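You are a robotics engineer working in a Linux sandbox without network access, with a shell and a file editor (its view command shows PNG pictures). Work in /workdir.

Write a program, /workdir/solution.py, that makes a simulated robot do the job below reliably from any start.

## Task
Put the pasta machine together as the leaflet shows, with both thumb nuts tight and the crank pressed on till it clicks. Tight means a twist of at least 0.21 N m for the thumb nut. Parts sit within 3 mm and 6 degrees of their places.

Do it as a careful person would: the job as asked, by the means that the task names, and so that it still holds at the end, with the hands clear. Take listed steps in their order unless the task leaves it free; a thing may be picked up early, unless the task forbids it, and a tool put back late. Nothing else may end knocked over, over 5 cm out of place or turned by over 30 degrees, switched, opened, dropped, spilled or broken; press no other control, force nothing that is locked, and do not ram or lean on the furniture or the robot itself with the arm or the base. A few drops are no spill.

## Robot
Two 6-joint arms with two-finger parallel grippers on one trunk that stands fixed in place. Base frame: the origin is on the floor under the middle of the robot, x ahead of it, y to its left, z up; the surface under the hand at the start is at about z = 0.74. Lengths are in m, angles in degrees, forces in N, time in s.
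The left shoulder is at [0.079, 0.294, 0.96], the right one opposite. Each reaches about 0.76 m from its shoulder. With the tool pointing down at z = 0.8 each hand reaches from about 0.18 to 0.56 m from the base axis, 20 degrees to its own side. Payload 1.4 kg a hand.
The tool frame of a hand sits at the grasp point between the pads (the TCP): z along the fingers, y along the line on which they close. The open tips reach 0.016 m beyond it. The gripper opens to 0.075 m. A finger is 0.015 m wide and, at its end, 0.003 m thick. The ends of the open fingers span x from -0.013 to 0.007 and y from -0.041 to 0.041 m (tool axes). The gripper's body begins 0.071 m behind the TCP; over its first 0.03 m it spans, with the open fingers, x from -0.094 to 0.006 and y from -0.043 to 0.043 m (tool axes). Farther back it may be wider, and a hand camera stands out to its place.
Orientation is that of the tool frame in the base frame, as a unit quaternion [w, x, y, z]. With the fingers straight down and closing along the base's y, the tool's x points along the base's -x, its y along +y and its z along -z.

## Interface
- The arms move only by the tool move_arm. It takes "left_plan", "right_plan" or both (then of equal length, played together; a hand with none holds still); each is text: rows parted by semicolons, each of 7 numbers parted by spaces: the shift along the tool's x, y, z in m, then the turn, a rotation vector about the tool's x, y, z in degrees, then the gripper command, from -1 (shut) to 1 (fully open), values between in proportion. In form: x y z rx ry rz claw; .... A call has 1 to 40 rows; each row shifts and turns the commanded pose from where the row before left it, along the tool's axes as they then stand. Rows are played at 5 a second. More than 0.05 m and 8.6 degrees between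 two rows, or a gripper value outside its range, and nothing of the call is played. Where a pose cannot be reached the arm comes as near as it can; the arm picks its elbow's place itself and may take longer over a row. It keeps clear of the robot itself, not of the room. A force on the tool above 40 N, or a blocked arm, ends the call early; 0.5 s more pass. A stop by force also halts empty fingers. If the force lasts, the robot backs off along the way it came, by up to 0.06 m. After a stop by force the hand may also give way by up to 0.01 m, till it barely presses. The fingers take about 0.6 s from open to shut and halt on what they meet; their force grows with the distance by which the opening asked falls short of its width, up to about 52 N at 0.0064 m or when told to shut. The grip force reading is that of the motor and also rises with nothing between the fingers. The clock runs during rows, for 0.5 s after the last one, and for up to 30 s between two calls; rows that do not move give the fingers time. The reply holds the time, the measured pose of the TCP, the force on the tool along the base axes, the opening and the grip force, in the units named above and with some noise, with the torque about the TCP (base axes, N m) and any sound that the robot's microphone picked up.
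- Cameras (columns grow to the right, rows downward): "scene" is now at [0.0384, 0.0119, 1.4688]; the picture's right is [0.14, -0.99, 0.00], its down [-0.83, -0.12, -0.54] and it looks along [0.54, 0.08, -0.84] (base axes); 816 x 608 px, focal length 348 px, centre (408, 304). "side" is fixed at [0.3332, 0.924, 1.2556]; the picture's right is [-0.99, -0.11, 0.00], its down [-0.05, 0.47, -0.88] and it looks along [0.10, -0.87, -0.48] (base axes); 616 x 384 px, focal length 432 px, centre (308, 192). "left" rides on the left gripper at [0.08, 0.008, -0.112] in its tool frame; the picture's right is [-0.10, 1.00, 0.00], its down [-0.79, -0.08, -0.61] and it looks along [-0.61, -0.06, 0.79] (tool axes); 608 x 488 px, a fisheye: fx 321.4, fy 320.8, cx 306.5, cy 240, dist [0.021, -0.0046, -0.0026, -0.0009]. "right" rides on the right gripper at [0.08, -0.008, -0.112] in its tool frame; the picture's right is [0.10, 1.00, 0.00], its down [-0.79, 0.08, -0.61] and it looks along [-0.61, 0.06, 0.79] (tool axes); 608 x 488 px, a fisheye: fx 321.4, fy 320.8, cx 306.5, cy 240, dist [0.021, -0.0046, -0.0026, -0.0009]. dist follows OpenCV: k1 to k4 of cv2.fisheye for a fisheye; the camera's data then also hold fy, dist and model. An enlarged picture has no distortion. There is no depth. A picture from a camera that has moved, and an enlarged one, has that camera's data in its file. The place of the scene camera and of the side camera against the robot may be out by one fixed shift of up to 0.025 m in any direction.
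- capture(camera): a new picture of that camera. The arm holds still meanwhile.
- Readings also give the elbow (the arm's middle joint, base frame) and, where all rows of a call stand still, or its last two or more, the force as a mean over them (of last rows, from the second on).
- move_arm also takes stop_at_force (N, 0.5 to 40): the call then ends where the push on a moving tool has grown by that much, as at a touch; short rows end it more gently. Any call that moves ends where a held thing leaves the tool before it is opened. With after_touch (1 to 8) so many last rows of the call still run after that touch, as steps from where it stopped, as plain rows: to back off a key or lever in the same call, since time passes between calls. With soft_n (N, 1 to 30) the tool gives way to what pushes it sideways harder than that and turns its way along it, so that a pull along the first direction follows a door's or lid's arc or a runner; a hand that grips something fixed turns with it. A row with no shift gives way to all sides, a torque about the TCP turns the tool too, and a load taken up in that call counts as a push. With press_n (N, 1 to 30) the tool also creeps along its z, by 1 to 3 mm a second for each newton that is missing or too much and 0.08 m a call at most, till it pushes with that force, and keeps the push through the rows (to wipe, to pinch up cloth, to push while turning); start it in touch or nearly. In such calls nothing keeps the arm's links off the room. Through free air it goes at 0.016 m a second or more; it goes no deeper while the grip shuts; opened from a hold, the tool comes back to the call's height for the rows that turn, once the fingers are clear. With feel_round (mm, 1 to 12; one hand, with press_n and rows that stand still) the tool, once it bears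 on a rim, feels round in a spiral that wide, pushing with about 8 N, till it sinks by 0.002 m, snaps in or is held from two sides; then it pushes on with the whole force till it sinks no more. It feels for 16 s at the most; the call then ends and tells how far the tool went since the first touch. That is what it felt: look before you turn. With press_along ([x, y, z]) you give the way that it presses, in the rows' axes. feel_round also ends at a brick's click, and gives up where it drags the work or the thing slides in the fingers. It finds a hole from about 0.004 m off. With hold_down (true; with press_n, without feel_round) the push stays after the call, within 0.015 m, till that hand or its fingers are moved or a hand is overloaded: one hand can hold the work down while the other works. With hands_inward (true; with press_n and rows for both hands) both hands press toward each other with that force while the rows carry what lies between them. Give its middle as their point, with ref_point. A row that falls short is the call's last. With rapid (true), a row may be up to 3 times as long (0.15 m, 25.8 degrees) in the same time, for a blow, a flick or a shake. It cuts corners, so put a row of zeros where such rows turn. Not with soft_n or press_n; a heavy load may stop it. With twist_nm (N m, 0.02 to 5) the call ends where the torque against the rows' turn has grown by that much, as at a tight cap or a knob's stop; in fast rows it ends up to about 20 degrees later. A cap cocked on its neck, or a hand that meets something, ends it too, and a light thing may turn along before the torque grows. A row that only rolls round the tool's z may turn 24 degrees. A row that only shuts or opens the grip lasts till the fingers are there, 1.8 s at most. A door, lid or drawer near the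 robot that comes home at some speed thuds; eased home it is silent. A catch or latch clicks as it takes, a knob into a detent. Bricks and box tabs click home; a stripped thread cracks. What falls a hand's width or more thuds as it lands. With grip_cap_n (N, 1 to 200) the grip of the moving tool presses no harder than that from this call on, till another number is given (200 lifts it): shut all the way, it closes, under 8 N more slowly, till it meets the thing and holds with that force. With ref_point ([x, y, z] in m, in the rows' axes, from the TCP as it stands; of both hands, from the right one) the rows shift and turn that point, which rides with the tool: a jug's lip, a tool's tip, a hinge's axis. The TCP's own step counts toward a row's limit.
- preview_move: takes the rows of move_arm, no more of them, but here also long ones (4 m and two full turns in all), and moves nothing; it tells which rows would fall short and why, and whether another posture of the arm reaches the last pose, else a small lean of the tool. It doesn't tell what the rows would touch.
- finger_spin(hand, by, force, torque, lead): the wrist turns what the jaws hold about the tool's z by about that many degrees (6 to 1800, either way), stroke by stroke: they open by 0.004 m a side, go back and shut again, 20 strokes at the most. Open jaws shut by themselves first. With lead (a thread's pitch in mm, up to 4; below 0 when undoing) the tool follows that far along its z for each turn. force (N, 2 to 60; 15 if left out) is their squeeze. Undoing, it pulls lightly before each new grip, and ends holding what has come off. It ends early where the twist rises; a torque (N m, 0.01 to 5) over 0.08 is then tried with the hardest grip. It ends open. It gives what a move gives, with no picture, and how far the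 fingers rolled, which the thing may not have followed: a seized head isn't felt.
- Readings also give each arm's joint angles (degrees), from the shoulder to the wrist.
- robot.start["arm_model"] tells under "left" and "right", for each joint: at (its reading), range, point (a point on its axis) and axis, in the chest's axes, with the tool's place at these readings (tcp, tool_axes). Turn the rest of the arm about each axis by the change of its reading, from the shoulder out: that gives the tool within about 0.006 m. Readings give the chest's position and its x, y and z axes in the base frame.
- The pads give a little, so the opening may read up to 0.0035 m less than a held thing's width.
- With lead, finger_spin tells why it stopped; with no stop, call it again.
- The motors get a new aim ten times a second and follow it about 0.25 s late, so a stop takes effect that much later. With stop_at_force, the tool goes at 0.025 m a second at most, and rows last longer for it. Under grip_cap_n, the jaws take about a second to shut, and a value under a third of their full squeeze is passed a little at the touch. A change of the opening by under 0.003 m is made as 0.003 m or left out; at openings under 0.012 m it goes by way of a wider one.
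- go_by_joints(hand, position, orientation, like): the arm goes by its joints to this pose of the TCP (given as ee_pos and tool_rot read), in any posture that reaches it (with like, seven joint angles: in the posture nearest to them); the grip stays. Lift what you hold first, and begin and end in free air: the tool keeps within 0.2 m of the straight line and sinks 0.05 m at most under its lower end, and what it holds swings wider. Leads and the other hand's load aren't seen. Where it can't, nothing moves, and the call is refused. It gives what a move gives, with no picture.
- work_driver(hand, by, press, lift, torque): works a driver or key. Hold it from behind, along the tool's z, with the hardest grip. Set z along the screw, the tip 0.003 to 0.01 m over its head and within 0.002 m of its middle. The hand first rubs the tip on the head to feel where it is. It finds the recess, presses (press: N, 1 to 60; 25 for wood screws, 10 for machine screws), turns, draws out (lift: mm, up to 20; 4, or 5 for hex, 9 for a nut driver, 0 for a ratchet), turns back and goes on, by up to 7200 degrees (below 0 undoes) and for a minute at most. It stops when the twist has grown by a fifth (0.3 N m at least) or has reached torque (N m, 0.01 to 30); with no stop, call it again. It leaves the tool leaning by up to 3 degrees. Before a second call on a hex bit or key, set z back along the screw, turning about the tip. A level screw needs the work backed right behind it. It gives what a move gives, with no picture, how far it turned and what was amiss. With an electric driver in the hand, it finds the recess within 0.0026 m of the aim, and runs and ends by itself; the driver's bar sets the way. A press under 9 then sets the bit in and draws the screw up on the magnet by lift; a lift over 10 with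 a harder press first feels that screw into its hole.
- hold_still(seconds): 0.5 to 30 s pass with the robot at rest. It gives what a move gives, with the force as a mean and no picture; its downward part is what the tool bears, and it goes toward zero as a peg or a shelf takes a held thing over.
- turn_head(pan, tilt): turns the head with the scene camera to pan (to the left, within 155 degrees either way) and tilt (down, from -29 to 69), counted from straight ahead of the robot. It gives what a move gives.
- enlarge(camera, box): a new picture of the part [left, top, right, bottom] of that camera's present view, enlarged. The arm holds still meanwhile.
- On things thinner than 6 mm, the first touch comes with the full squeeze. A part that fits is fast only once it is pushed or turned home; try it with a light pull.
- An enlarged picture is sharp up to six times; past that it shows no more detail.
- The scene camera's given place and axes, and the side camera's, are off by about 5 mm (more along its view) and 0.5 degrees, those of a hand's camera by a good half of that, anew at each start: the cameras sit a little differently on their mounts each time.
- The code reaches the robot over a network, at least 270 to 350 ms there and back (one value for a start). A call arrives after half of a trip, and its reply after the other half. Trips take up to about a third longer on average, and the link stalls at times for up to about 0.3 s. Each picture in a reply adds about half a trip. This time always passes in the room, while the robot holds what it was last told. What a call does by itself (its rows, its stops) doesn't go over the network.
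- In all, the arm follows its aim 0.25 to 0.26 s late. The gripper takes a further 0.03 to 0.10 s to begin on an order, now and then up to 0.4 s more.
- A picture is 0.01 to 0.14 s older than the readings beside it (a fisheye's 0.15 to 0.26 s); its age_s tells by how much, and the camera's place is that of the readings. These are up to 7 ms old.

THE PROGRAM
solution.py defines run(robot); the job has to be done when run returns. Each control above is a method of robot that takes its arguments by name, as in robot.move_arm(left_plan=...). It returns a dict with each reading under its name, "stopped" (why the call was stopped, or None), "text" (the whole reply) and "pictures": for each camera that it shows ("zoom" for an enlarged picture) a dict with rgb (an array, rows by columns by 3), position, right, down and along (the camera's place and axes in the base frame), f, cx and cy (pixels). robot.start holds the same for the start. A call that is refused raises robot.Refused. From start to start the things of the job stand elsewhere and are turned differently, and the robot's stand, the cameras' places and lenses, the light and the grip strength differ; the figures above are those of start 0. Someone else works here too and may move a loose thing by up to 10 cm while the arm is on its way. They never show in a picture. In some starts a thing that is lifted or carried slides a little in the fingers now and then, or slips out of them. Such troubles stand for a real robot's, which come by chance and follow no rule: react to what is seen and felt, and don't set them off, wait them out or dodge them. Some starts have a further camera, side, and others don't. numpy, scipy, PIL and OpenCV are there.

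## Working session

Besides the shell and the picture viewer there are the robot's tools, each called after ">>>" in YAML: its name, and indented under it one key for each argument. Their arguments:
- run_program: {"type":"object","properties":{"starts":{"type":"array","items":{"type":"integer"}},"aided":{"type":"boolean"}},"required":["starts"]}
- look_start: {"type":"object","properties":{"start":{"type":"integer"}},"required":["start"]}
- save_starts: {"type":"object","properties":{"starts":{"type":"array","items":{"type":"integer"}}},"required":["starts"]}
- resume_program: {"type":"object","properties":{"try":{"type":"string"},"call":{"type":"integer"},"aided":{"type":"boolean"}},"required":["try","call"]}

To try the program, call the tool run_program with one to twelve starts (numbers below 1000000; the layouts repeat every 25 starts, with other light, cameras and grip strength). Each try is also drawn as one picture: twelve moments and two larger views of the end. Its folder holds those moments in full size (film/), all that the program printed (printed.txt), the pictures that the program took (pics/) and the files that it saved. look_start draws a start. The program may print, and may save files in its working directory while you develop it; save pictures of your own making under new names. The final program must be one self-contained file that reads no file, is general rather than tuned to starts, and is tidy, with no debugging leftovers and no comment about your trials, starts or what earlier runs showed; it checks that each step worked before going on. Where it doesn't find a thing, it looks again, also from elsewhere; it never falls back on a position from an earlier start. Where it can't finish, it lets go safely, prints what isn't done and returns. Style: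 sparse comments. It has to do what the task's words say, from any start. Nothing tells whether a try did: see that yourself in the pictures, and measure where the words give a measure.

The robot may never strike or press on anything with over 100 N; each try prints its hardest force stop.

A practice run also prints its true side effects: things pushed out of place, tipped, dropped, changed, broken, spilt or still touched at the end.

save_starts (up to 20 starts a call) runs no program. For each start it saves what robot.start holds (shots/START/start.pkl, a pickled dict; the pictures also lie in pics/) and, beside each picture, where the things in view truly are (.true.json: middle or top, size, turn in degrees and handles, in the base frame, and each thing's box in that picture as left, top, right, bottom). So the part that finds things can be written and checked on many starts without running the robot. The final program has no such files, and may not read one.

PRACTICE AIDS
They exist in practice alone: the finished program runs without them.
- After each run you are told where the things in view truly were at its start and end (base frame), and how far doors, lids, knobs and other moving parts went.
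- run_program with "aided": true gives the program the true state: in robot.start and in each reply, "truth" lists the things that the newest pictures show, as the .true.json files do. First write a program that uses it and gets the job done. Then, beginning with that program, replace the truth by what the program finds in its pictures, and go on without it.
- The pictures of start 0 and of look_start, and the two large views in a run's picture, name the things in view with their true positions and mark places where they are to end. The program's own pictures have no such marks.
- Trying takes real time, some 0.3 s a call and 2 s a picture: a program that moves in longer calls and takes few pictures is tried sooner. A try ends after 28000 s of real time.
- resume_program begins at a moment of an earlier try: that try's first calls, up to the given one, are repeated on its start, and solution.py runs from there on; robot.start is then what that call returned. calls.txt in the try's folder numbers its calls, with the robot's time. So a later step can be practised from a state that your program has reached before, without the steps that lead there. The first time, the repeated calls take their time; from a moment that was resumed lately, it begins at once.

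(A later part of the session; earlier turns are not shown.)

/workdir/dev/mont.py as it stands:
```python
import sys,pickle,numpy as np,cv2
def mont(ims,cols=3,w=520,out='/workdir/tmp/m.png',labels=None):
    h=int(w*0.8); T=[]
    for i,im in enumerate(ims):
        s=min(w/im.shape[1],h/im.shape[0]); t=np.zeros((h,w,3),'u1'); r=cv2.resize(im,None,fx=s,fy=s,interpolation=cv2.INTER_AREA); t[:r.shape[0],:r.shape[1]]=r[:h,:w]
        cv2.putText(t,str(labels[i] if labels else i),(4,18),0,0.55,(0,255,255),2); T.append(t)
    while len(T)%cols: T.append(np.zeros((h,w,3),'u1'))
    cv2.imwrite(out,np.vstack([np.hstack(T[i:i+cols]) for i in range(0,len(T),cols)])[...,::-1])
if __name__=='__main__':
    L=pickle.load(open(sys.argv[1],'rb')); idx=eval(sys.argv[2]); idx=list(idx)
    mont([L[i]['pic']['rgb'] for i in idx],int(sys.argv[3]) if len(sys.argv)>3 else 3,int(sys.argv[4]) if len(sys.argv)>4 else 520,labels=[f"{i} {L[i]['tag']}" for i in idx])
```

```bash
cd /workdir; cat src/75_hands.py src/90_job.py
```

```text
# ---------------------------------------------------------------- taking, laying down, and sliding the frame

def merit_of(view, shape, found, others):
    return found.support * (0.2 + 0.8 * agreement(view, shape, found.pose, others))


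def padded(shape, M, margin):
    return apply(M, shape.corners + margin * np.sign(shape.corners - shape.middle))


class Handler(Mover):
    def backed(self, arm, T, direction, distance):
        """A tool pose moved along a direction, as far as the arm reaches up to a distance."""
        poses = np.array([shift(direction * d) @ T for d in np.linspace(distance, 0, 7)])
        return poses[np.argmax(arm.solve(poses)[1] > 2)]

    def neighbours(self, part, radius=0.16):
        return [(shape, M) for shape, M in self.scene.bodies(part)
                if shape.bound.distance(apply(inv(M), [part.middle]))[0] < radius]

    def spot(self, arm, part):
        """Looks at a loose part from the hand, corrects its pose, and tells whether it was there."""
        kind, shape, scene = part.kind, part.kind.shape, self.scene
        view, hand = arm.look(padded(shape, part.pose, 0.012))
        others = [hand, *self.neighbours(part)]
        found = refine(view, shape, part.pose, (12, 12, 2, 6, 6, 8), others, 0.018, enough=0.55)
        merit, M = merit_of(view, shape, found, others), found.pose
        if merit < 0.6:
            rival, N = identify(view, kind, view.pixels(apply(M, shape.middle))[0], scene.floor, others)
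            merit, M = (rival, N) if rival > merit + 0.05 else (merit, M)
        show("spot", view, [(shape, M)], others, kind.name, merit, found.support, (apply(M, shape.middle) - part.middle) / MM, gap(kind.nearest(M, part.pose), part.pose)[1])  #dev
        if merit < 0.22:
            return False
        part.pose, part.merit = scene.settled(kind, kind.nearest(M, part.pose), view.pose[:3, 3]), merit
        return True

    def take(self, arm, part, grip, T):
        """Looks at a part, takes it by the grip of this number near the tool pose T, and lifts it."""
        width = GRIPS[part.kind.name].widths[grip]
        arm.claw = 1.0
        self.travel(arm, arm.joints(self.backed(arm, T, -T[:3, 2], STAND_OFF)), 4 * MM)
        if not self.spot(arm, part):
            raise Missing(part)
        options = takings(self.scene, [arm], part)
        apart = np.linalg.norm((options.tools - T)[:, :3, :3], axis=(1, 2))
        costs = np.where((options.index == grip) & (apart < 0.6), options.rated[0] + 4 * apart, np.inf)
        if not np.isfinite(costs.min(initial=np.inf)) or gap(options.tools[costs.argmin()], T)[0] > 0.02:
            raise Trouble(f"the {part.kind.name} lies otherwise than planned for")
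        T, like = options.tools[costs.argmin()], options.parts[costs.argmin()]
        openings = np.minimum(width + TAKE_GAP + np.arange(0, 15, 2) * MM, FULL_GAP)
        tools, skin = np.array([T] * len(openings)), apply(part.pose, part.kind.shape.skin(2 * MM))
        rooms = [clearance(tools, openings, openings, points) for points in (skin, self.scene.points(part.middle, part))]
        arm.set_opening(openings[np.argmax(np.minimum(np.min(rooms, 0), 6 * MM))])
        arm.go(T @ shift(-0.022 * Z), 1.5 * MM)
        arm.go(T, 1.2 * MM, 0.008)
        note("at grip", untwist(inv(T) @ arm.pose)[:3] / MM, arm.sag)  #dev
        arm.grip(0)
        note("gripped", arm.opening / MM, width / MM, untwist(inv(T) @ arm.pose)[:3] / MM)  #dev
        if not -5 * MM < arm.opening - width < 2.5 * MM:
            self.let_go(arm, width + TAKE_GAP)
            raise Trouble(f"the {part.kind.name} was not gripped")
        part.pose = like
        held = inv(arm.pose) @ like
        planned = inv(GRIPS[part.kind.name].tools[grip])
        arm.load = Load(part, self.squared(held, planned), arm.opening)
        arm.go(self.backed(arm, arm.pose, Z, LIFT), 4 * MM, 0.012)
        note("lifted", arm.opening / MM, arm.sag, arm.value("ft_force"))  #dev
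        self.check_load(arm)

    @staticmethod
    def squared(held, planned):
        """A part's pose in the hand, once the fingers have turned and centred it."""
        M = swing(held[:3, :3] @ planned[1, :3], Y) @ held
        return shift(-apply(M, inv(planned)[:3, 3])[1] * Y) @ M

    def check_load(self, arm):
        part = arm.load.part
        if arm.opening < arm.load.width - 3.5 * MM:
            arm.load = None
            self.scene.parts.remove(part)
            raise Lost(part)
        part.pose = arm.pose @ arm.load.pose

    def study_load(self, arm, view=None, bodies=()):
        """Measures how the part sits in the hand."""
        self.check_load(arm)
        part, held, width = arm.load
        shape = part.kind.shape
        view = view or arm.look(padded(shape, arm.pose @ held, 5 * MM))[0]
        view = view.placed(inv(arm.pose) @ view.pose)
        others = [(hand_shape(arm.opening), UPRIGHT), *((other, inv(arm.pose) @ M) for other, M in bodies)]
        found = refine(view, shape, held, (3, 1, 3, 2, 6, 2), others, 6 * MM, MM, enough=0.55)
        show("held", view, [(shape, found.pose)], others, part.kind.name, found.support, (apply(found.pose, shape.middle) - apply(held, shape.middle)) / MM, np.degrees(logm(part.kind.nearest(found.pose, held) @ inv(held))))  #dev
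        if found.support > 0.25:
            arm.load = Load(part, part.kind.nearest(found.pose, held), width)
        self.check_load(arm)
        return found

    def let_go(self, arm, opening, back=0.045):
        """Eases the arm, opens the hand and draws it back."""
        if arm.load:
            arm.load.part.pose = arm.pose @ arm.load.pose
        arm.load = None
        arm.grip(opening)
        T = arm.pose
        arm.go(self.backed(arm, T, -T[:3, 2], back), 8 * MM, 0.012)

    def lay(self, arm, M):
        """Lays the held part down at the pose M."""
        part = arm.load.part
        T = M @ inv(arm.load.pose)
        self.travel(arm, arm.joints(self.backed(arm, T, Z, LIFT)))
        self.study_load(arm)
        T = M @ inv(arm.load.pose)
        arm.go(shift(5 * MM * Z) @ T, 1.5 * MM, 0.012)
        arm.touch(T, -Z, 4 * MM)
        note("laid", untwist(inv(T) @ arm.pose)[:3] / MM, (arm.pose - T)[:3, 3] / MM)  #dev
        self.let_go(arm, arm.load.width + TAKE_GAP, STAND_OFF)
        part.pose = M

    def check_frame(self, arm, reach=0.02):
        """Corrects the frame's pose by a picture from the hand."""
        view, hand = arm.look(padded(FRAME, self.scene.frame, 0))
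        found = self.sight(arm, view, hand, reach)
        show("frame", view, [(FRAME, found.pose)], [hand], found.support, gap(found.pose, self.scene.frame))  #dev
        if found.support < 0.3:
            raise Trouble("the frame is not where it was")
        self.scene.set_frame(found.pose)

    def pull(self, arm, hold, poses):
        """Grips a side plate and slides the frame through some poses."""
        scene = self.scene
        arm.claw = 1.0
        T = scene.frame @ hold
        self.travel(arm, arm.joints(self.backed(arm, T, Z, 0.085)))
        self.check_frame(arm)
        T = scene.frame @ hold
        arm.set_opening(0.034)
        arm.go(shift(0.04 * Z) @ T, 3 * MM)
        arm.go(T, 2 * MM)
        arm.grip(0)
        try:
            if not 7 * MM < arm.opening < 15 * MM:
                raise Trouble("the frame was not gripped")
            self.drag(arm, poses, np.array([-np.sign(hold[0, 3]) * FRAME.hi[0], 0, 0]))
        finally:
            arm.follow([arm.q] * 2)
            arm.grip(0.034)
            arm.go(self.backed(arm, arm.pose, Z, 0.07), 8 * MM)
        self.locate_frame()

    def drag(self, arm, poses, heel):
        """Takes most of the weight off the gripped side, so that the frame slides on its far edge, the heel."""
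        scene, held = self.scene, inv(arm.pose) @ self.scene.frame
        poses = [blend(poses[max(i - 1, 0)], poses[i + 1], 0.5) for i in range(1, len(poses) - 1)] + [poses[-1]]
        lift, pull, done = 11.0, 5.0, 0
        for _ in range(2 * len(poses) + 6):
            chunk, before = np.array(poses[done:done + 3]), scene.frame
            moves = np.diff([apply(M, heel) for M in (before, *chunk)], axis=0)
            forces = [[(lift * Z, np.zeros(3)), (pull * move / max(norm(move), 0.01), apply(held, heel))] for move in moves]
            stopped = arm.follow(arm.joints(chunk @ inv(held)), forces)
            yaw = turn(Z, heading(arm.pose[:3, 1]) - heading(inv(held)[:3, 1]))
            scene.set_frame(shift(arm.pose[:3, 3]) @ yaw @ shift(-inv(held)[:3, 3]))
            rise = arm.pose[2, 3] - TABLE_Z - inv(held)[2, 3]
            lag = (apply(chunk[-1], heel) - apply(scene.frame, heel)) @ unit(moves[-1])
            distance, degrees = gap(scene.frame, chunk[-1])
            note("pulled", done, len(poses), distance / MM, degrees, rise / MM, lag / MM, lift, pull, arm.opening / MM, arm.value("ft_force"), stopped)  #dev
            if stopped or distance > 0.07:
                break
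            lift = np.clip(lift + np.clip((3 * MM - rise) * 300, -2, 1), 5, 14)
            pull = np.clip(pull + 100 * lag, 2, 9)
            if done + 3 >= len(poses) and distance < 0.012 and degrees < 5:
                return
            done = min(done + (3 if distance < 0.025 and degrees < 15 else 2 if distance < 0.04 else 0), len(poses) - 1)
        if gap(scene.frame, poses[-1])[0] > 0.02:
            raise Trouble("the frame sticks")
# ---------------------------------------------------------------- the job

class Job(Fitter):
    def __init__(self, robot):
        super().__init__(robot)
        self.steps = rated_steps()

    def empty_seats(self):
        return [seat for step in self.steps for seat in step if seat.part is None]

    def place_frame(self):
        """Slides the frame to where the hands can best reach the seats that are still empty."""
        for _ in range(6):
            slides = Slides(self.scene, self.arms)
            leg = next(slides.legs(slides.best(self.empty_seats())), None)
            if leg is None:
                return
            self.pull(*leg)
            mark(self, "pulled")  #dev

    def goal(self, seat, part):
        """The ways to hold a part before its seat, with regard to what stands round the frame."""
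        scene = self.scene
        options = seat.options.moved(scene.frame @ shift(seat.way * seat.entry))
        around = [*scene.fixtures, *(other.body for other in scene.loose() if other is not part)]
        points = gather(around, apply(scene.frame, seat.pose[:3, 3]), 0, 0.27, scene.cloth)
        options.costs = options.costs + room_costs(clearance(options.tools, options.widths, options.widths, points), 8 * MM)
        return options.rate(self.arms, 0.02 * Z)

    def carry(self, part, start, leg, seat=None, goal=None):
        arm = self.arms[leg.hold[0]]
        self.take(arm, part, leg.hold[1], start.tools[start.best(leg.hold)])
        mark(self, "taken")  #dev
        if leg.depot:
            self.lay(arm, leg.depot.parts[leg.depot.best(leg.hold)])
        else:
            self.mount(arm, seat, goal.best(leg.hold))
        mark(self, seat.label if seat else "aside")  #dev

    def advance(self, seats):
        """Takes a part for one of these seats, and fits it or lays it down on its way there."""
        scene, plans = self.scene, []
        for part in scene.loose():
            goals = [(seat, self.goal(seat, part)) for seat in seats if seat.kind is part.kind]
            start = takings(scene, self.arms, part) if goals else None
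            plans += [((start.holds + goal.holds).min(), part, start, seat, goal) for seat, goal in goals]
        plans.sort(key=lambda plan: plan[0])
        for _, part, start, seat, goal in plans:
            if np.isfinite(start.holds.min() + goal.holds.min()):
                leg = first_leg(scene, self.arms, part, start.holds, goal.holds)
                note("plan", seat.label, part.middle, leg.cost, leg.hold, leg.depot is not None)  #dev
                if np.isfinite(leg.cost):
                    return self.carry(part, start, leg, seat, goal)
        for _, part, start, seat, goal in plans:
            if not np.isfinite(start.holds.min()) and self.clear_round(part):
                return
        raise Trouble(f"no way to fit the {seats[0].label}")

    def clear_round(self, part):
        """Lays another part aside that keeps the hands from this one."""
        scene = self.scene
        for other in sorted(scene.loose(), key=lambda other: norm(other.middle - part.middle))[1:5]:
            without = copy.copy(scene)
            without.parts = [p for p in scene.parts if p is not other]
            if np.isfinite(takings(without, self.arms, part).holds.min()):
                start = takings(scene, self.arms, other)
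                goal = np.min([self.goal(seat, other).holds for seat in self.empty_seats() if seat.kind is other.kind], 0)
                leg = leg_aside(scene, self.arms, other, start.holds, goal, [part.middle])
                note("aside", other.kind.name, leg.cost, leg.hold)  #dev
                if np.isfinite(leg.cost):
                    self.carry(other, start, leg)
                    return True
        return False

    def prepare(self):
        self.survey()
        for arm in self.arms:
            self.calibrate(arm)
        mark(self, "calibrated")  #dev
        self.place_frame()

    def fit_steps(self, count=99):
        for step in self.steps[:count]:
            while any(seat.part is None or not seat.tight for seat in step):
                slack = [seat for seat in step if seat.part and not seat.tight]
                self.tighten(slack[0]) if slack else self.advance([seat for seat in step if seat.part is None])
```

```bash
cd /workdir; cat src/80_fit.py; cat dev/harness.py dev/m2.py
```

```text
# ---------------------------------------------------------------- putting a part into its seat

CUBE = np.array(list(itertools.product(SIDES, repeat=3)))


def landmarks(arm, machine, F, place, others):
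    """Points round a place in the machine, and the nearest of its edges that the hand's camera sees."""
    lens = arm.lens.placed(arm.camera_at(arm.q))
    points = outline(lens, machine, F, [(hand_shape(arm.opening), arm.pose), *others], step=8).points
    nearest = np.argsort(np.linalg.norm(points - place, axis=1))[:70]
    return apply(F, np.vstack([place + 0.025 * CUBE, points[nearest]]))


class Approach:
    """A held part on its way into a seat, with the frame as this hand's camera places it."""

    def __init__(self, job, arm, seat, option):
        self.job, self.arm, self.seat, self.frame = job, arm, seat, job.scene.frame
        self.tool, self.like = seat.options.tools[option], seat.options.parts[option]

    @property
    def place(self):
        return self.seat.kind.nearest(self.like, self.tool @ self.arm.load.pose)

    def aim(self, distance, aside=np.zeros(3), yaw=0):
        """The tool pose that holds the part at a distance from its seat."""
        turned = turn(self.seat.way, yaw, self.like[:3, 3])
        return self.frame @ shift(self.seat.way * distance + aside) @ turned @ self.place @ inv(self.arm.load.pose)

    def offset(self):
        """How far the part is from its seat along the way in, and how far to the side."""
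        away = (inv(self.frame) @ self.arm.pose @ self.arm.load.pose)[:3, 3] - self.like[:3, 3]
        return away @ self.seat.way, away - (away @ self.seat.way) * self.seat.way

    def look(self, first=False):
        """Measures anew where the machine stands and how the part sits in the hand."""
        arm, part = self.arm, self.arm.load.part
        machine, others = self.job.scene.machine(self.frame)
        around = landmarks(arm, machine, self.frame, self.seat.back(self.seat.entry)[:3, 3], [part.body, *others])
        view, hand = arm.look(np.vstack([around, padded(part.kind.shape, arm.pose @ arm.load.pose, 5 * MM)]))
        self.job.study_load(arm, view, [(machine, self.frame), *others])
        spread, reach = ((8, 8, 1, 0.3, 0.3, 1.5), 0.015) if first else ((0.5, 0.5, 0.3, 0.1, 0.1, 0.3), 3 * MM)
        found = refine(view, machine, self.frame, spread, [hand, part.body, *others], reach, 1.2 * MM, 0.3 * first)
        seat = self.seat.pose[:3, 3]  #dev
        show("aim", view, [(machine, found.pose), part.body], [hand, *others], found.support, (apply(found.pose, seat) - apply(self.frame, seat)) / MM, np.degrees(logm(found.pose @ inv(self.frame))))  #dev
        if found.support > 0.25:
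            self.frame = found.pose
        elif first:
            raise Trouble("the frame is not where it was")

    def advance(self, *legs, step=0.004):
        poses, path = [self.arm.pose, *(self.aim(*leg) for leg in legs)], []
        for start, end in zip(poses, poses[1:]):
            path += list(self.arm.straight(end, step, start))
        stopped = self.arm.follow(path)
        self.job.check_load(self.arm)
        if stopped:
            raise Trouble(f"the {self.arm.name} arm was stopped: {stopped}")
        return self.offset()

    def spiral(self, turn_number):
        across = np.cross(self.seat.way, Y)
        return 0.55 * MM * np.sqrt(turn_number) * (across * np.cos(2.4 * turn_number) + Y * np.sin(2.4 * turn_number))

    def feed(self, pecks=20):
        """Pushes the part in gently; where it is caught, lifts it and tries a little to the side."""
        level, stroke, misses, lag = self.seat.entry + MM, 8 * MM, 0, np.zeros(3)
        for _ in range(pecks + 8):
            aside, yaw = self.spiral(misses), 0.25 * np.sqrt(misses) * np.sin(1.7 * misses)
            goal, lifts = max(level - stroke, -5 * MM), [(level + 5 * MM, aside + lag, yaw)] * (stroke < 0.01)
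            reached, landed = self.advance(*lifts, (goal, aside + lag, yaw))
            note("peck", misses, level / MM, goal / MM, "->", reached / MM, aside / MM, landed / MM, np.degrees(logm(inv(self.frame) @ self.arm.pose @ self.arm.load.pose @ inv(self.place))))  #dev
            if reached < 2.2 * MM:
                self.look()
                reached = self.offset()[0]
                note("home?", reached / MM, self.offset()[1] / MM)  #dev
                if reached < 2.8 * MM:
                    return
            if reached < goal + 3.5 * MM:
                level, stroke = reached, 0.018
                continue
            level, stroke, misses = reached, 7 * MM, misses + 1
            lag = lag + 0.4 * np.clip(aside - landed, -1.5 * MM, 1.5 * MM)
            if misses % 4 == 0:
                self.look()
                level = self.offset()[0]
        raise Trouble(f"the {self.seat.label} does not go in")

    def thread(self):
        """Sets a nut on its stud and turns it a little, until a light pull no longer lifts it."""
        above = self.seat.entry + 4 * MM
        start, end = max(((12, -12), (24, 0), (0, -24), (4, -4)), key=lambda yaws: min(3, *self.arm.solve(
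            np.array([self.aim(above, yaw=yaw) for yaw in yaws]))[1]))
        for misses in range(12):
            aside = 1.5 * self.spiral(misses)
            down = self.advance((above, aside, start), (MM, aside, start), (MM, aside, end), step=0.003)[0]
            up = self.advance((down + 9 * MM, aside, end))[0]
            note("thread", misses, down / MM, up / MM, self.offset()[1] / MM)  #dev
            if up < down + 3.5 * MM and down < self.seat.entry - 2 * MM:
                return
            if misses % 3 == 2:
                self.look()
        raise Trouble(f"the {self.seat.label} does not take")


class Fitter(Handler):
    def mount(self, arm, seat, option):
        """Brings the held part before its seat, lines it up by the hand's camera and pushes it home."""
        approach, part = Approach(self, arm, seat, option), arm.load.part
        self.travel(arm, arm.joints(self.backed(arm, approach.aim(seat.entry + 0.014), Z, 0.025)), 3 * MM)
        approach.look(True)
        self.scene.set_frame(approach.frame)
        arm.go(approach.aim(seat.entry + 0.014), 1.5 * MM)
        arm.go(approach.aim(seat.entry + 6 * MM), MM, 0.004, 2)
        note("hover", approach.offset()[0] / MM, approach.offset()[1] / MM, arm.sag)  #dev
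        approach.look()
        mark(self, "hover", approach=approach)  #dev
        approach.thread() if seat.kind.name == "nut" else approach.feed()
        place, opening = approach.place, arm.load.width + FREE_GAP + MM
        arm.load = None
        arm.follow([arm.q])
        self.let_go(arm, opening)
        part.seat, seat.part = place, part
        self.scene.set_frame(approach.frame)
        self.inspect(arm, seat)

    def inspect(self, arm, seat, expected=0.0):
        """The pose of a fitted part in the frame as the hand's camera shows it, and the support for that."""
        part, shape, F = seat.part, seat.kind.shape, self.scene.frame
        machine, others = self.scene.machine(F, part)
        place = shift(seat.way * expected) @ part.seat
        around = landmarks(arm, machine, F, seat.pose[:3, 3], [(shape, F @ place), *others])
        view, hand = arm.look(np.vstack([around, padded(shape, F @ place, 5 * MM)]))
        G = refine(view, machine, F, (3, 3, 0.5, 0.2, 0.2, 1), [hand, (shape, F @ place), *others], 5 * MM, 1.2 * MM).pose
        others = [hand, (machine, G), *self.scene.machine(G, part)[1]]
        found = refine(view, shape, G @ place, np.r_[[1.5] * 2, 2.5, [3] * 3], others, 6 * MM, MM, 0.4)
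        M = seat.kind.nearest(inv(G) @ found.pose, part.seat)
        show("seated", view, [(shape, found.pose), (machine, G)], [hand, *others[2:]], seat.label, found.support, (M - part.seat)[:3, 3] / MM, np.degrees(logm(M @ inv(part.seat))))  #dev
        return G, M, found.support

    def stroke_for(self, seat):
        """The arm, and the tool poses in the frame, for the longest stroke that turns a nut clockwise."""
        scene, best = self.scene, (0, None, None)
        points = scene.points(apply(scene.frame, seat.pose[:3, 3]), seat.part)
        for G, width, _ in grips_at((0, 0, 11.5), Y, 27, np.arange(-45, 46, 7.5), {10: 0}):
            G = shift(max(3.5 * MM - extremes(G[None], width)[0, :8, 2].min(), 0) * Z) @ G
            tools = seat.pose @ spin(2, np.arange(0, -360, -7.5)) @ G
            free = clearance(scene.frame @ tools, width, width + 0.016, points) > 2 * MM
            for arm in self.arms:
                ok = np.tile(free & (arm.solve(scene.frame @ tools)[1] > 4), 2)
                for good, run in itertools.groupby(range(len(ok)), ok.__getitem__):
                    run = np.array(list(run)) % len(tools)
                    worth = good * min(len(run), 27) * (1 - lean_of(G) / 90) / (1 + norm(arm.pose[:3, 3] - seat.part.middle))
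                    if worth > best[0] and len(run) > 2:
                        best = (worth, arm, tools[run[max(len(run) - 27, 0) // 2:][:27]])
        if best[1] is None:
            raise Trouble(f"no hand can turn the {seat.label}")
        return best[1:]

    def tighten(self, seat):
        """Runs a nut down stroke by stroke, until the wrist's give shows about 0.45 N m or the fingers slip."""
        arm, tools = self.stroke_for(seat)
        wide, middle = 0.043, len(tools) // 2
        note("stroke", arm.name, len(tools) * 7.5, lean_of(tools[0]))  #dev
        arm.set_opening(wide)
        self.travel(arm, arm.joints(self.backed(arm, self.scene.frame @ tools[middle], Z, 0.04)), 3 * MM)
        G, M, support = self.inspect(arm, seat, 3 * MM)
        centre = np.clip((M - seat.pose)[:3, 3], -MM, MM) * (X + Y) * (support > 0.35)
        path = arm.joints(G @ shift(centre) @ tools)
        arm.go(arm.tool_at(path[middle]), step=0.012)
        at, turned, strained, peak = middle, 0, 0, 0.0
        while turned < 2900 and strained < 150 and peak < 0.45:
            arm.run(path[at::-1], 1.5 * MM, 2)
            arm.grip(0)
            if not 0.022 < arm.opening < 0.030:
                self.let_go(arm, wide)
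                raise Trouble(f"the {seat.label} was not gripped")
            at, idle = 0, arm.twist()
            while at < len(path) - 1 and strained < 150 and peak < 0.45:
                steps = path[at + 1:at + (3 if strained else 6)]
                arm.follow(steps)
                at, turned, torque = at + len(steps), turned + 7.5 * len(steps), arm.twist() / -tools[0, 2, 2]
                note("turn", turned, torque, idle, arm.opening / MM, arm.value("ft_torque")[2], (arm.pose - arm.tool_at(path[at]))[:3, 3] / MM)  #dev
                if turned > 900 or torque > 0.3:
                    peak, strained = max(peak, torque), strained + 7.5 * len(steps) * bool(strained or torque > 0.22)
            arm.grip(wide)
        self.let_go(arm, wide)
        _, M, support = self.inspect(arm, seat)
        note("tightened", turned, strained, peak)  #dev
        if peak < 0.3 or (support > 0.35 and (M - seat.pose)[2, 3] > 2.5 * MM):
            raise Trouble(f"the {seat.label} is not tight")
        seat.tight = True
import os; os.environ.setdefault('OPENBLAS_NUM_THREADS','1'); os.environ.setdefault('OMP_NUM_THREADS','1')
import lib, traceback, resource
from lib import *
cv2.setNumThreads(1)
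S=dict(n=0,t=0,k=0); T0=time.time()
def fmt(x):
    if isinstance(x,(float,np.floating)): return f'{x:.4g}' if abs(x)<.1 else f'{x:.2f}'
    if isinstance(x,np.ndarray): return '['+' '.join(f'{v:.2f}' if isinstance(v,(float,np.floating)) else str(v) for v in x.ravel())+']'
    if isinstance(x,(tuple,list)): return '('+' '.join(map(fmt,x))+')'
    return str(x)
def note(*a): LOG.write(f"{S['n']} "+' '.join(map(fmt,a))+'\n'); LOG.flush()
def show(name,view,items,others=(),*a):
    note('SEE',name,*a); k=min(1.5,800/max(view.image.shape))
    cv2.imwrite(f"see/{S['n']:04d}_{name}.jpg",draw(view,items,k,others,.75)[...,::-1])
    pickle.dump(dict(pose=view.pose,white=view.white,items=items,others=list(others),pic=S.get('pic')),open(f"see/{S['n']:04d}_{name}.pkl",'wb'))
def show_survey(sc,v):
    note('SURVEY',sc.frame[:2,3]*1e3,heading(sc.frame[:3,0]),*[f'{p.kind.name[:4]}{p.merit:.2f}' for p in sc.loose()])
    im=draw(v,[p.body for p in sc.parts]+[(FRAME,sc.frame)],.75,sc.fixtures,.75); cv2.imwrite(f"see/{S['n']:04d}_survey.jpg",im[...,::-1])
def mark(job,label='',**k):
    note('MARK',label,f"t={S['t']:.0f} real={time.time()-T0:.0f} cpu={time.process_time():.0f}"); pickle.dump((job,k),open(f"ck/{S['n']}.pkl",'wb'))
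def track(a):
    with open('track.pkl','ab') as f: pickle.dump(dict(n=S['n'],t=S['t'],name=a.name,cmd=a.command.copy(),read=a.read.copy(),q=a.q,pose=a.pose,sag=a.sag.copy(),w=np.r_[a.value('ft_force'),a.value('ft_torque')],gap=a.opening,grip=float(a.value('finger_force'))),f)
lib.track=track
lib.note,lib.show,lib.show_survey,lib.mark=note,show,show_survey,mark
class Counting:
    def __init__(s,rb): s.rb=rb; s.start=rb.start; s.Refused=rb.Refused
    def __getattr__(s,name):
        f=getattr(s.rb,name)
        def g(**k):
            S['n']+=1
            try: r=f(**k)
            except s.rb.Refused as e: note('REFUSED',name,e); raise
            S['t']=r.get('time',S['t']); S['r']=r
            if r.get('pictures') and name in('capture','enlarge'):
                p=dict(list(r['pictures'].values())[0]); p['rgb']=cv2.imencode('.png',p['rgb'],[cv2.IMWRITE_PNG_COMPRESSION,1])[1]; pickle.dump(p,open(f"raw/{S['n']}.pkl",'wb')); S['pic']=S['n']
            RAW.write(f"{S['n']} {name} { {a:(b if not isinstance(b,str) else b.count(';')+1) for a,b in k.items()} } | "+' '.join(f'{a}={r[a]}' for a in r if a not in KNOWN and r[a] is not None)+'\n'); RAW.flush()
            return r
        return g
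KNOWN={'text','pictures','arm_model','truth','chest position','chest axes','head pan, tilt'}|{f'{h}_{k}' for h in('left','right') for k in('ee_pos','tool_rot','ft_force','ft_torque','finger_gap','finger_force','joint angles','elbow')}
def run(robot,main,resume):
    global LOG,RAW
    for d in('see','ck','raw'): os.makedirs(d,exist_ok=True)
    LOG=open('log.txt','w'); RAW=open('raw.txt','w'); rb=Counting(robot); copyreg.pickle(Counting,lambda c:(int,(0,))); extra={}
    if resume:
        S['n']=int(resume[1]); job,extra=load(f'/workdir/runs/{resume[0]}/ck/{resume[1]}.pkl'); job.link.robot=rb; job.__class__=getattr(lib,'Job',lib.Handler)
    else: job=getattr(lib,'Job',lib.Handler)(rb)
    g=dict(vars(lib)); g.update(extra); g['S']=S; exec(main,g)
    try: g['main'](job)
    except Exception: note(traceback.format_exc()); print(traceback.format_exc()[-700:])
    (note if os.path.exists(f"ck/{S['n']}.pkl") else mark)(*(() if os.path.exists(f"ck/{S['n']}.pkl") else (job,)),'end'); note('mem',resource.getrusage(resource.RUSAGE_SELF).ru_maxrss//1024)
def main(job):
    refresh(job); job.mount(*remount(job,6))
    for i in range(3):
        try: job.fit_steps(8); break
        except Trouble as t:
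            note('TROUBLE',t)
            if any(a.load for a in job.arms): break
```

```bash
cd /workdir; cat src/67_stand.py src/35_hand.py; cat dev/lib.py | head -120; tail -30 runs/031_start0/log.txt | cut -c1-220
```

```text
# ---------------------------------------------------------------- where the frame should stand

def rated_steps():
    """The leaflet's steps, each seat with the ways to hold its part when all parts before it are in."""
    steps, bodies = leaflet_steps(), [(FRAME, UPRIGHT)]
    for step in steps:
        for seat in step:
            seat.options = seat_options(seat, bodies + [(s.kind.shape, s.pose) for s in step if s is not seat])
        bodies += [(seat.kind.shape, seat.pose) for seat in step]
    return steps


def takings(scene, arms, part):
    return table_options(scene, arms, part.kind, part.pose, part, not part.kind.round)


def standing_costs(scene, arms, seats, poses):
    """How well each pose of the frame suits the seats that are still empty."""
    total, parts = np.zeros(len(poses)), scene.loose()
    bare = copy.copy(scene)
    bare.frame = None
    for part in parts:
        local = np.einsum("nji,nj->ni", poses[:, :3, :3], part.middle - poses[:, :3, 3])
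        tall = Box((-57, 87), (-78, 85), (-9, 170), RED).distance(local)
        total += 12 * (1 - ramp(tall, 0.04, 0.11)) ** 2
    for seat in seats:
        part, options = next((p for p in parts if p.kind is seat.kind), None), seat.options
        supply = np.full((len(arms), len(options.grips.costs)), RELAY + (15 if seat.kind.round else 3))
        if part:
            parts.remove(part)
            supply = np.minimum(supply, takings(bare, arms, part).holds)
        best = np.full(len(poses), 100.0)
        for arm, offered in zip(arms, supply):
            costs = options.costs + offered[options.index]
            order = np.argsort(costs)
            unlike = np.unique(np.round(options.tools[order, :3, 0:3:2] * 4).reshape(-1, 6), axis=0, return_index=True)[1]
            few = order[np.sort(unlike)[:36]]
            tools = poses[:, None] @ shift(seat.way * seat.entry) @ options.tools[few]
            best = np.minimum(best, (costs[few] + reach_costs(arm, tools, 0.02 * Z)).min(1))
        total += best
    return total


class Slides:
    """A grid of poses for the frame on the table, and the cheapest way to slide it to each."""

    STEP, TURN, SIZE, HOME = 15 * MM, 15, (27, 17, 24), (20, 8, 0)
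    HOLDS = np.array([G for x in PLATES for G, _, _ in grips_at((x, MID_Y, 113), X, 12, (0, -22, 22), {0: 0}, both=True)])

    def __init__(self, scene, arms):
        self.scene, self.arms = scene, arms
        cells = np.indices(self.SIZE).reshape(3, -1).T
        self.poses, n = self.pose_at(cells), len(cells)
        self.home = np.ravel_multi_index(self.HOME, self.SIZE)
        self.obstacles = self.outlines()
        self.room = self.room_at(self.poses)
        free = np.flatnonzero(self.room > min(6 * MM, self.room[self.home] - 2 * MM))
        tight = 4 * (1 - ramp(self.room, 0, 0.022)) ** 2
        links = []
        for layer, (arm, G) in enumerate(itertools.product(arms, self.HOLDS), 1):
            costs = np.full(n, np.inf)
            costs[free] = reach_costs(arm, self.poses[free] @ G, LIFT * Z) / 8 + tight[free] + lean_of(G) / 300
            held = np.flatnonzero(np.isfinite(costs))
            links += [(held, layer * n + held, np.full(len(held), 2.0)), (layer * n + held, held, np.full(len(held), 0.01))]
            for move in np.vstack([np.eye(3), -np.eye(3)]).astype(int):
                onward = np.ravel_multi_index((cells[held] + move).T, self.SIZE, mode=("clip", "clip", "wrap"))
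                ok = np.isfinite(costs[onward]) & (onward != held)
                links.append((layer * n + held[ok], layer * n + onward[ok], (0.06 + costs[onward[ok]]) * (1 + abs(move[2]))))
        sources, targets, costs = map(np.concatenate, zip(*links))
        graph = coo_matrix((costs, (sources, targets)), shape=[(layer + 1) * n] * 2).tocsr()
        costs, self.before = csgraph.dijkstra(graph, indices=self.home, return_predecessors=True)
        self.costs, self.coarse = costs[:n], np.all((cells - self.HOME)[:, :2] % 2 == 0, axis=1)

    def pose_at(self, cells):
        steps = cells - np.array(self.HOME)
        poses = spin(2, steps[:, 2] * self.TURN) @ pose(self.scene.frame)
        poses[:, :3, 3] = self.scene.frame[:3, 3] + steps[:, :2] * self.STEP @ self.scene.bench[:3, :2].T
        return poses

    def outlines(self):
        scene, bench = self.scene, self.scene.bench
        near = min(apply(inv(bench) @ M, SHAPES["mat"].corners)[:, 0].min() for M in scene.mats) - 0.04
        edge = apply(bench, np.linspace((near, -1, 0), (near, 1, 0), 200))
        things = gather([*scene.fixtures, *(part.body for part in scene.loose())], scene.frame[:3, 3], 0, 0.55, scene.cloth)
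        points = np.vstack([edge, things[things[:, 2] < TABLE_Z + 0.17],
                            *(apply(M, SHAPES["mat"].skin(10 * MM)) for M in scene.mats)])[:, :2]
        return points[np.unique(np.round(points / 0.008), axis=0, return_index=True)[1]]

    def room_at(self, poses):
        points = self.obstacles[np.all(np.abs(self.obstacles - poses[:, :2, 3].mean(0)) < 0.42, axis=1)]
        room = []
        for M in np.array_split(np.float32(poses), len(poses) // 200 + 1):
            x, y = (M[:, :2, :2].transpose(0, 2, 1) @ (np.float32(points.T) - M[:, :2, 3:])).transpose(1, 0, 2)
            room.append(np.maximum(np.abs(x) - FRAME.hi[0], np.abs(y) - FRAME.hi[1]).min(1))
        return np.concatenate(room)

    def best(self, seats):
        cells = np.flatnonzero(np.isfinite(self.costs) & self.coarse)
        costs = standing_costs(self.scene, self.arms, seats, self.poses[cells]) + 0.6 * self.costs[cells]
        costs += 6 * (1 - ramp(self.room[cells], 0, 0.03))
        costs -= 4 * (cells == self.home)
        note("stand", costs[cells == self.home], costs.min(), self.costs[cells[costs.argmin()]], self.poses[cells[costs.argmin()]][:2, 3], heading(self.poses[cells[costs.argmin()]][:3, 0]))  #dev
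        return cells[costs.argmin()]

    def legs(self, cell):
        """The way to a cell as pulls, each with an arm, its hold on the frame, and the frame's poses."""
        nodes, n = [cell], len(self.poses)
        while nodes[-1] != self.home:
            nodes.append(self.before[nodes[-1]])
        for layer, group in itertools.groupby(nodes[::-1], lambda node: node // n):
            if layer:
                arm, hold = divmod(layer - 1, len(self.HOLDS))
                yield self.arms[arm], self.HOLDS[hold], self.poses[np.array(list(group)) % n]
# ---------------------------------------------------------------- the hand's shape

FINGER_SECTIONS = ((16, -7, 3), (-10, -29, 7), (-40, -58, 17), (-55, -94, 22), (-72, -94, 22))
PALM = [Box((-94, 7), (-43, 43), (-101, -69), HAND), Rod(2, (-44, 0), (-140, -101), 33, HAND),
        Box((-85, -3), (-42, 42), (-205, -135), HAND)]
CAMERA = [Box((70, 110), (-24, 24), (-137, -96), HAND), Box((-15, 75), (-8, 8), (-130, -110), HAND)]
LINKS = [Shape([Rod(2, (0, 0), (-100, 25), 42, OTHER)]),
         Shape([Box((-25, 25), (-32, 32), (-20, 180), OTHER), Box((-32, 32), (-44, 44), (180, 295), OTHER)]),
         Shape([Box((-25, 90), (-44, 44), (0, 85), OTHER), Box((90, 275), (-32, 32), (35, 85), OTHER)]),
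         Shape([Box((-25, 105), (-38, 38), (-30, 65), OTHER)])]
FULL_GAP = 75 * MM


def finger(inner, side=1, extra=0):
    rings = [((back - extra, 6.5 + extra), sorted([side * (inner - extra / 2), side * (inner + thick + extra)]),
              z + extra * (z > 0)) for z, back, thick in FINGER_SECTIONS]
    return [Taper(a, b, HAND) for a, b in zip(rings, rings[1:])]


def hand_shape(opening):
    """The hand as it hides things from its camera, a little larger than life."""
    return Shape(PALM + [solid for side in SIDES for solid in finger(opening / MM / 2, side, 2)])


class Field:
    """Distances from some solids, tabulated."""

    def __init__(self, solids, grain, reach):
        shape = Shape(solids)
        self.lo, self.grain = shape.lo - reach, grain
        grid = np.stack(np.meshgrid(*map(np.arange, self.lo, shape.hi + reach, [grain] * 3), indexing="ij"), -1)
        self.table = np.float32([shape.distance(layer.reshape(-1, 3)).reshape(layer.shape[:2]) for layer in grid])

    def __call__(self, *coordinates):
        index = [np.clip((c - lo) / self.grain + 0.5, 0, n - 1).astype(np.int32)
                 for c, lo, n in zip(coordinates, self.lo.tolist(), self.table.shape)]
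        return self.table[tuple(index)]


FINGER_FIELD, BODY_FIELD = Field(finger(0), MM, 30 * MM), Field(PALM + CAMERA, 3 * MM, 40 * MM)


def in_tool(tools, points):
    tools, points = np.float32(tools), np.float32(points)
    return tools[:, :3, :3].transpose(0, 2, 1) @ (points.T[None] - tools[:, :3, 3:])


def clearance(tools, narrow, wide, points):
    """How near the points come to the hand at each tool pose, with its opening between narrow and wide."""
    room = np.full(len(tools), 0.03)
    narrow, wide = (np.broadcast_to(np.float32(v) / 2, len(tools))[:, None] for v in (narrow, wide))
    for i in range(0, len(tools) if len(points) else 0, 40):
        part = slice(i, i + 40)
        x, y, z = in_tool(tools[part], points).transpose(1, 0, 2)
        out = np.abs(y) - np.clip(np.abs(y), narrow[part], wide[part])
        room[part] = np.minimum(FINGER_FIELD(x, out, z).min(1), BODY_FIELD(x, y, z).min(1) - 3 * MM)
    return room


def extremes(tools, wide):
    """The hand's outermost points at each tool pose; the first eight are the finger tips'."""
    tips = np.array([(x, s * y, z, s) for z, back, thick in (FINGER_SECTIONS[0], FINGER_SECTIONS[3])
                     for x in (back, 6.5) for y in (0, thick) for s in SIDES])
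    rest = np.vstack([Shape([solid]).corners for solid in (PALM[0], PALM[2], CAMERA[0])])
    local = np.vstack([tips[:, :3] * MM, rest]) + np.multiply.outer(
        np.broadcast_to(wide, len(tools)) / 2, np.outer(np.r_[tips[:, 3], np.zeros(len(rest))], Y))
    return local @ tools[:, :3, :3].transpose(0, 2, 1) + tools[:, None, :3, 3]
import sys,glob,pickle,json,time
def note(*a,**k): pass
show=show_survey=mark=track=note
for _f in sorted(glob.glob('/workdir/src/*.py')): exec(compile(open(_f).read(),_f,'exec'))
np.set_printoptions(precision=4, suppress=True, linewidth=170)
from mont import mont
def load(p): return pickle.load(open(p,'rb'))
def truth(s):
    seen={}
    for c in ['scene','left','right','side']:
        try: t=json.load(open(f'/workdir/shots/{s%25}/pics/000_{c}.true.json'))
        except: continue
        for th in t['things']: seen[(th['name'],tuple(th['centre']))]=th
    return list(seen.values())
def true_frame(s):
    t=[t for t in truth(s) if 'frame' in t['name']][0]; return pose(turn(Z,t['yaw']),[*t['centre'][:2],0.74])
def draw(view,items,k=1,others=(),gamma=1,box=None):
    x0,y0,x1,y1=[int(x) for x in box] if box is not None else (0,0,*view.image.shape[1::-1]); x0=max(x0,0); y0=max(y0,0)
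    im=view.image[y0:y1,x0:x1]; im=cv2.resize((255*(im/255).clip(0,1)**gamma).astype('u1'),None,fx=k,fy=k,interpolation=cv2.INTER_CUBIC)
    for i,(sh,M) in enumerate(items):
        o=outline(view,sh,M,[x for j,x in enumerate(items) if j!=i]+list(others),step=4/k)
        for p,w in zip(o.pixels,o.weights): cv2.circle(im,tuple(np.round(((p-[x0,y0]+.5)*k-.5)*16).astype(int)),12,(0,255,0) if w>.5 else (0,220,255),-1,cv2.LINE_AA,4)
    return im
def closeup(view,sh,M,w=400,others=(),gamma=.7,pad=.15):
    c=view.pixels(apply(M,sh.corners)); lo,hi=c.min(0),c.max(0); h=max(hi[0]-lo[0],(hi[1]-lo[1])/.8)*(.5+pad); m=(lo+hi)/2
    H,W=view.image.shape[:2]; m=np.clip(m,0,[W,H]); h=min(h,2000)
    return draw(view,[(sh,M)],w/2/h,others,gamma,[m[0]-h,m[1]-.8*h,m[0]+h,m[1]+.8*h])
def mosaic(s):
    """stitched 4x picture of a parked survey"""
    f=glob.glob(f'/workdir/runs/013_start{s}/log.pkl') or glob.glob(f'/workdir/runs/007_start{s}/log.pkl'); L=[l['pic'] for l in load(f[0]) if l['cam']=='scene']; p=L[0]; k=4
    im=cv2.resize(p['rgb'],None,fx=k,fy=k,interpolation=cv2.INTER_CUBIC); out={**p,'f':p['f']*k,'cx':p['cx']*k,'cy':p['cy']*k}
    base=im.copy()
    for t in sorted(L[1:],key=lambda t:t['f']):
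        a=out['f']/t['f']; A=np.array([[a,0,out['cx']-.5-a*(t['cx']-.5)],[0,a,out['cy']-.5-a*(t['cy']-.5)]])
        old=cv2.warpAffine(base,A,t['rgb'].shape[1::-1],flags=cv2.WARP_INVERSE_MAP|cv2.INTER_LINEAR,borderMode=cv2.BORDER_REPLICATE)[::4,::4]+1.; gain=np.median((old/(t['rgb'][::4,::4]+1.)).reshape(-1,3),0)
        cv2.warpAffine((t['rgb']*gain).clip(0,255).astype('u1'),A,im.shape[1::-1],im,cv2.INTER_LINEAR,cv2.BORDER_TRANSPARENT)
    out['rgb']=im; return p,out
import copyreg
def _kind(n): return KINDS[n]
def _shape(n): return SHAPES[n]
copyreg.pickle(Kind,lambda k:(_kind,(k.name,)))
def _red_shape(s):
    for n,x in SHAPES.items():
        if x is s: return _shape,(n,)
    return Shape,(s.solids,s.roughness/MM)
copyreg.pickle(Shape,_red_shape)
def sheet(files,cols=2,w=1000,h=520):
    ims=[cv2.resize(cv2.imread(f),(w,h),interpolation=cv2.INTER_AREA) for f in files]
    while len(ims)%cols: ims.append(ims[0]*0)
    cv2.imwrite('/workdir/tmp/m.png',np.vstack([np.hstack(ims[i:i+cols]) for i in range(0,len(ims),cols)]))
class FakeRobot:
    def __init__(s,n): s.start=load(f'/workdir/shots/{n}/start.pkl')
def fake(n):
    link=Link(FakeRobot(n)); sc=load(f'/workdir/data/scene{n}.pkl'); sc.cradles=[(p.kind,p.pose) for p in sc.parts if p.kind.round and p.kind.name!='nut']
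    return sc,[Arm(link,'left'),Arm(link,'right')]
LAYOUTS=[s for s in range(25) if s not in(4,23)]
def _view(d,shape):
    v=View.__new__(View); v.__dict__.update(d); v.image=np.broadcast_to(np.float32(0),shape); v.cache={}; return v
copyreg.pickle(View,lambda v:(_view,({k:x for k,x in vars(v).items() if k not in('image','cache')},v.image.shape)))
def rundir(k): return k if '/' in str(k) else sorted(glob.glob(f'/workdir/runs/{k}*'))[0]
def seen(run,n,name=''):
    """(view, record) of a logged fit"""
    d=rundir(run); rec=load(sorted(glob.glob(f'{d}/see/{n:04d}_{name}*.pkl'))[0]); return View(pic(d,rec['pic']),rec['white'],True).placed(rec['pose']),rec
def pic(run,n):
    d=load(f'{rundir(run)}/raw/{n}.pkl'); d['rgb']=cv2.imdecode(d['rgb'],1); return d
def filepic(f):
    d=json.load(open(f+'.json')); d['rgb']=cv2.imread(f+'.png')[...,::-1].copy(); return d
def _copy(s):
    v=View.__new__(View); v.__dict__.update(s.__dict__); return v
View.__copy__=_copy

def tracks(run):
    out=[]
    with open(rundir(run)+'/track.pkl','rb') as f:
        while True:
            try: out.append(pickle.load(f))
            except EOFError: return out
def refresh(job):
    """re-make the steps of a pickled job after the sources changed"""
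    new=rated_steps()
    for a,b in zip(itertools.chain(*job.steps),itertools.chain(*new)):
        b.part=a.part
        if a.part is not None: a.part.seat=pose(a.part.seat,b.pose[:3,3])
    job.steps=new; job.scene.set_frame(job.scene.frame)
View.glare=False
def remount(job,step):
    arm=[a for a in job.arms if a.load][0]; part=arm.load.part; best=[]
    for seat in [s for s in job.steps[step] if s.part is None and s.kind is part.kind]:
        g=job.goal(seat,part); i=job.arms.index(arm)
        k=int(np.argmin([min(norm(G-S@inv(arm.load.pose)) for S in part.kind.turns) for G in GRIPS[part.kind.name].tools]))
        best.append((g.holds[i,k],seat,g,(i,k)))
    c,seat,g,hold=min(best,key=lambda b:b[0]); note('cost',c); return arm,seat,g.best(hold)
835 at grip [3.12 -0.94 1.42] [0.32 0.05 -1.73 1.45 0.19 0.29]
836 gripped 17.50 17.00 [0.31 -1.11 -0.25]
837 lifted 17.50 [0.36 -0.27 -1.12 0.62 0.25 0.36] [-2.60 1.00 -2.00]
837 MARK taken t=1552 real=1156 cpu=17
839 SEE held guard 0.81 [-1.70 0.50 -0.52] [-0.24 -0.48 0.21]
842 laid [-1.95 1.94 1.47] [2.42 1.94 0.30]
844 MARK guard t=1563 real=1168 cpu=17
844 plan guard [0.49 0.39 0.82] 0.30 (0 26) False
846 SEE spot guard 0.50 0.57 [2.91 4.60 0.47] 1.07
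848 at grip [0.79 0.14 -0.71] [0.13 0.10 -0.45 0.16 0.56 0.16]
849 gripped 13.40 13.40 [0.99 0.43 0.81]
851 lifted 13.40 [0.13 -0.65 -0.66 0.41 0.38 0.15] [1.70 -0.30 -1.70]
851 MARK taken t=1576 real=1179 cpu=18
853 SEE held guard 0.70 [-1.76 -0.35 0.59] [0.34 -0.42 0.12]
853 SEE aim 0.57 [1.37 -1.53 -0.27] [-0.20 0.49 -0.95]
855 hover 19.29 [0.18 -0.24 0.00] [0.29 -0.02 -0.83 0.43 -0.04 0.04]
856 SEE held guard 0.77 [0.96 -0.55 0.66] [1.08 1.40 0.71]
856 SEE aim 0.47 [-0.27 0.01 -0.14] [-0.07 0.02 -0.04]
856 MARK hover t=1587 real=1196 cpu=20
857 peck 0 13.80 5.80 -> 12.78 [-0.00 0.00 0.00] [2.20 3.81 0.00] [0.45 -0.27 -0.10]
858 peck 1 12.78 5.78 -> 11.00 [0.41 0.37 0.00] [2.28 3.17 0.00] [0.41 -0.38 0.16]
859 peck 2 11.00 4.00 -> 6.22 [-0.07 -0.77 0.00] [1.89 1.88 0.00] [0.52 -0.57 -0.02]
860 peck 2 6.22 -5.00 -> 1.68 [-0.07 -0.77 0.00] [2.39 2.64 0.00] [0.53 -1.12 -0.08]
861 SEE held guard 0.88 [0.42 0.07 -0.05] [-0.09 0.27 -0.18]
861 SEE aim 0.41 [0.60 -0.19 -0.45] [-0.03 0.01 0.05]
861 home? 2.28 [3.12 1.77 0.00]
865 SEE seated guard 0.76 [-0.10 -0.13 2.16] [-0.07 0.22 0.68]
865 MARK guard t=1601 real=1230 cpu=21
865 end
865 mem 187
```

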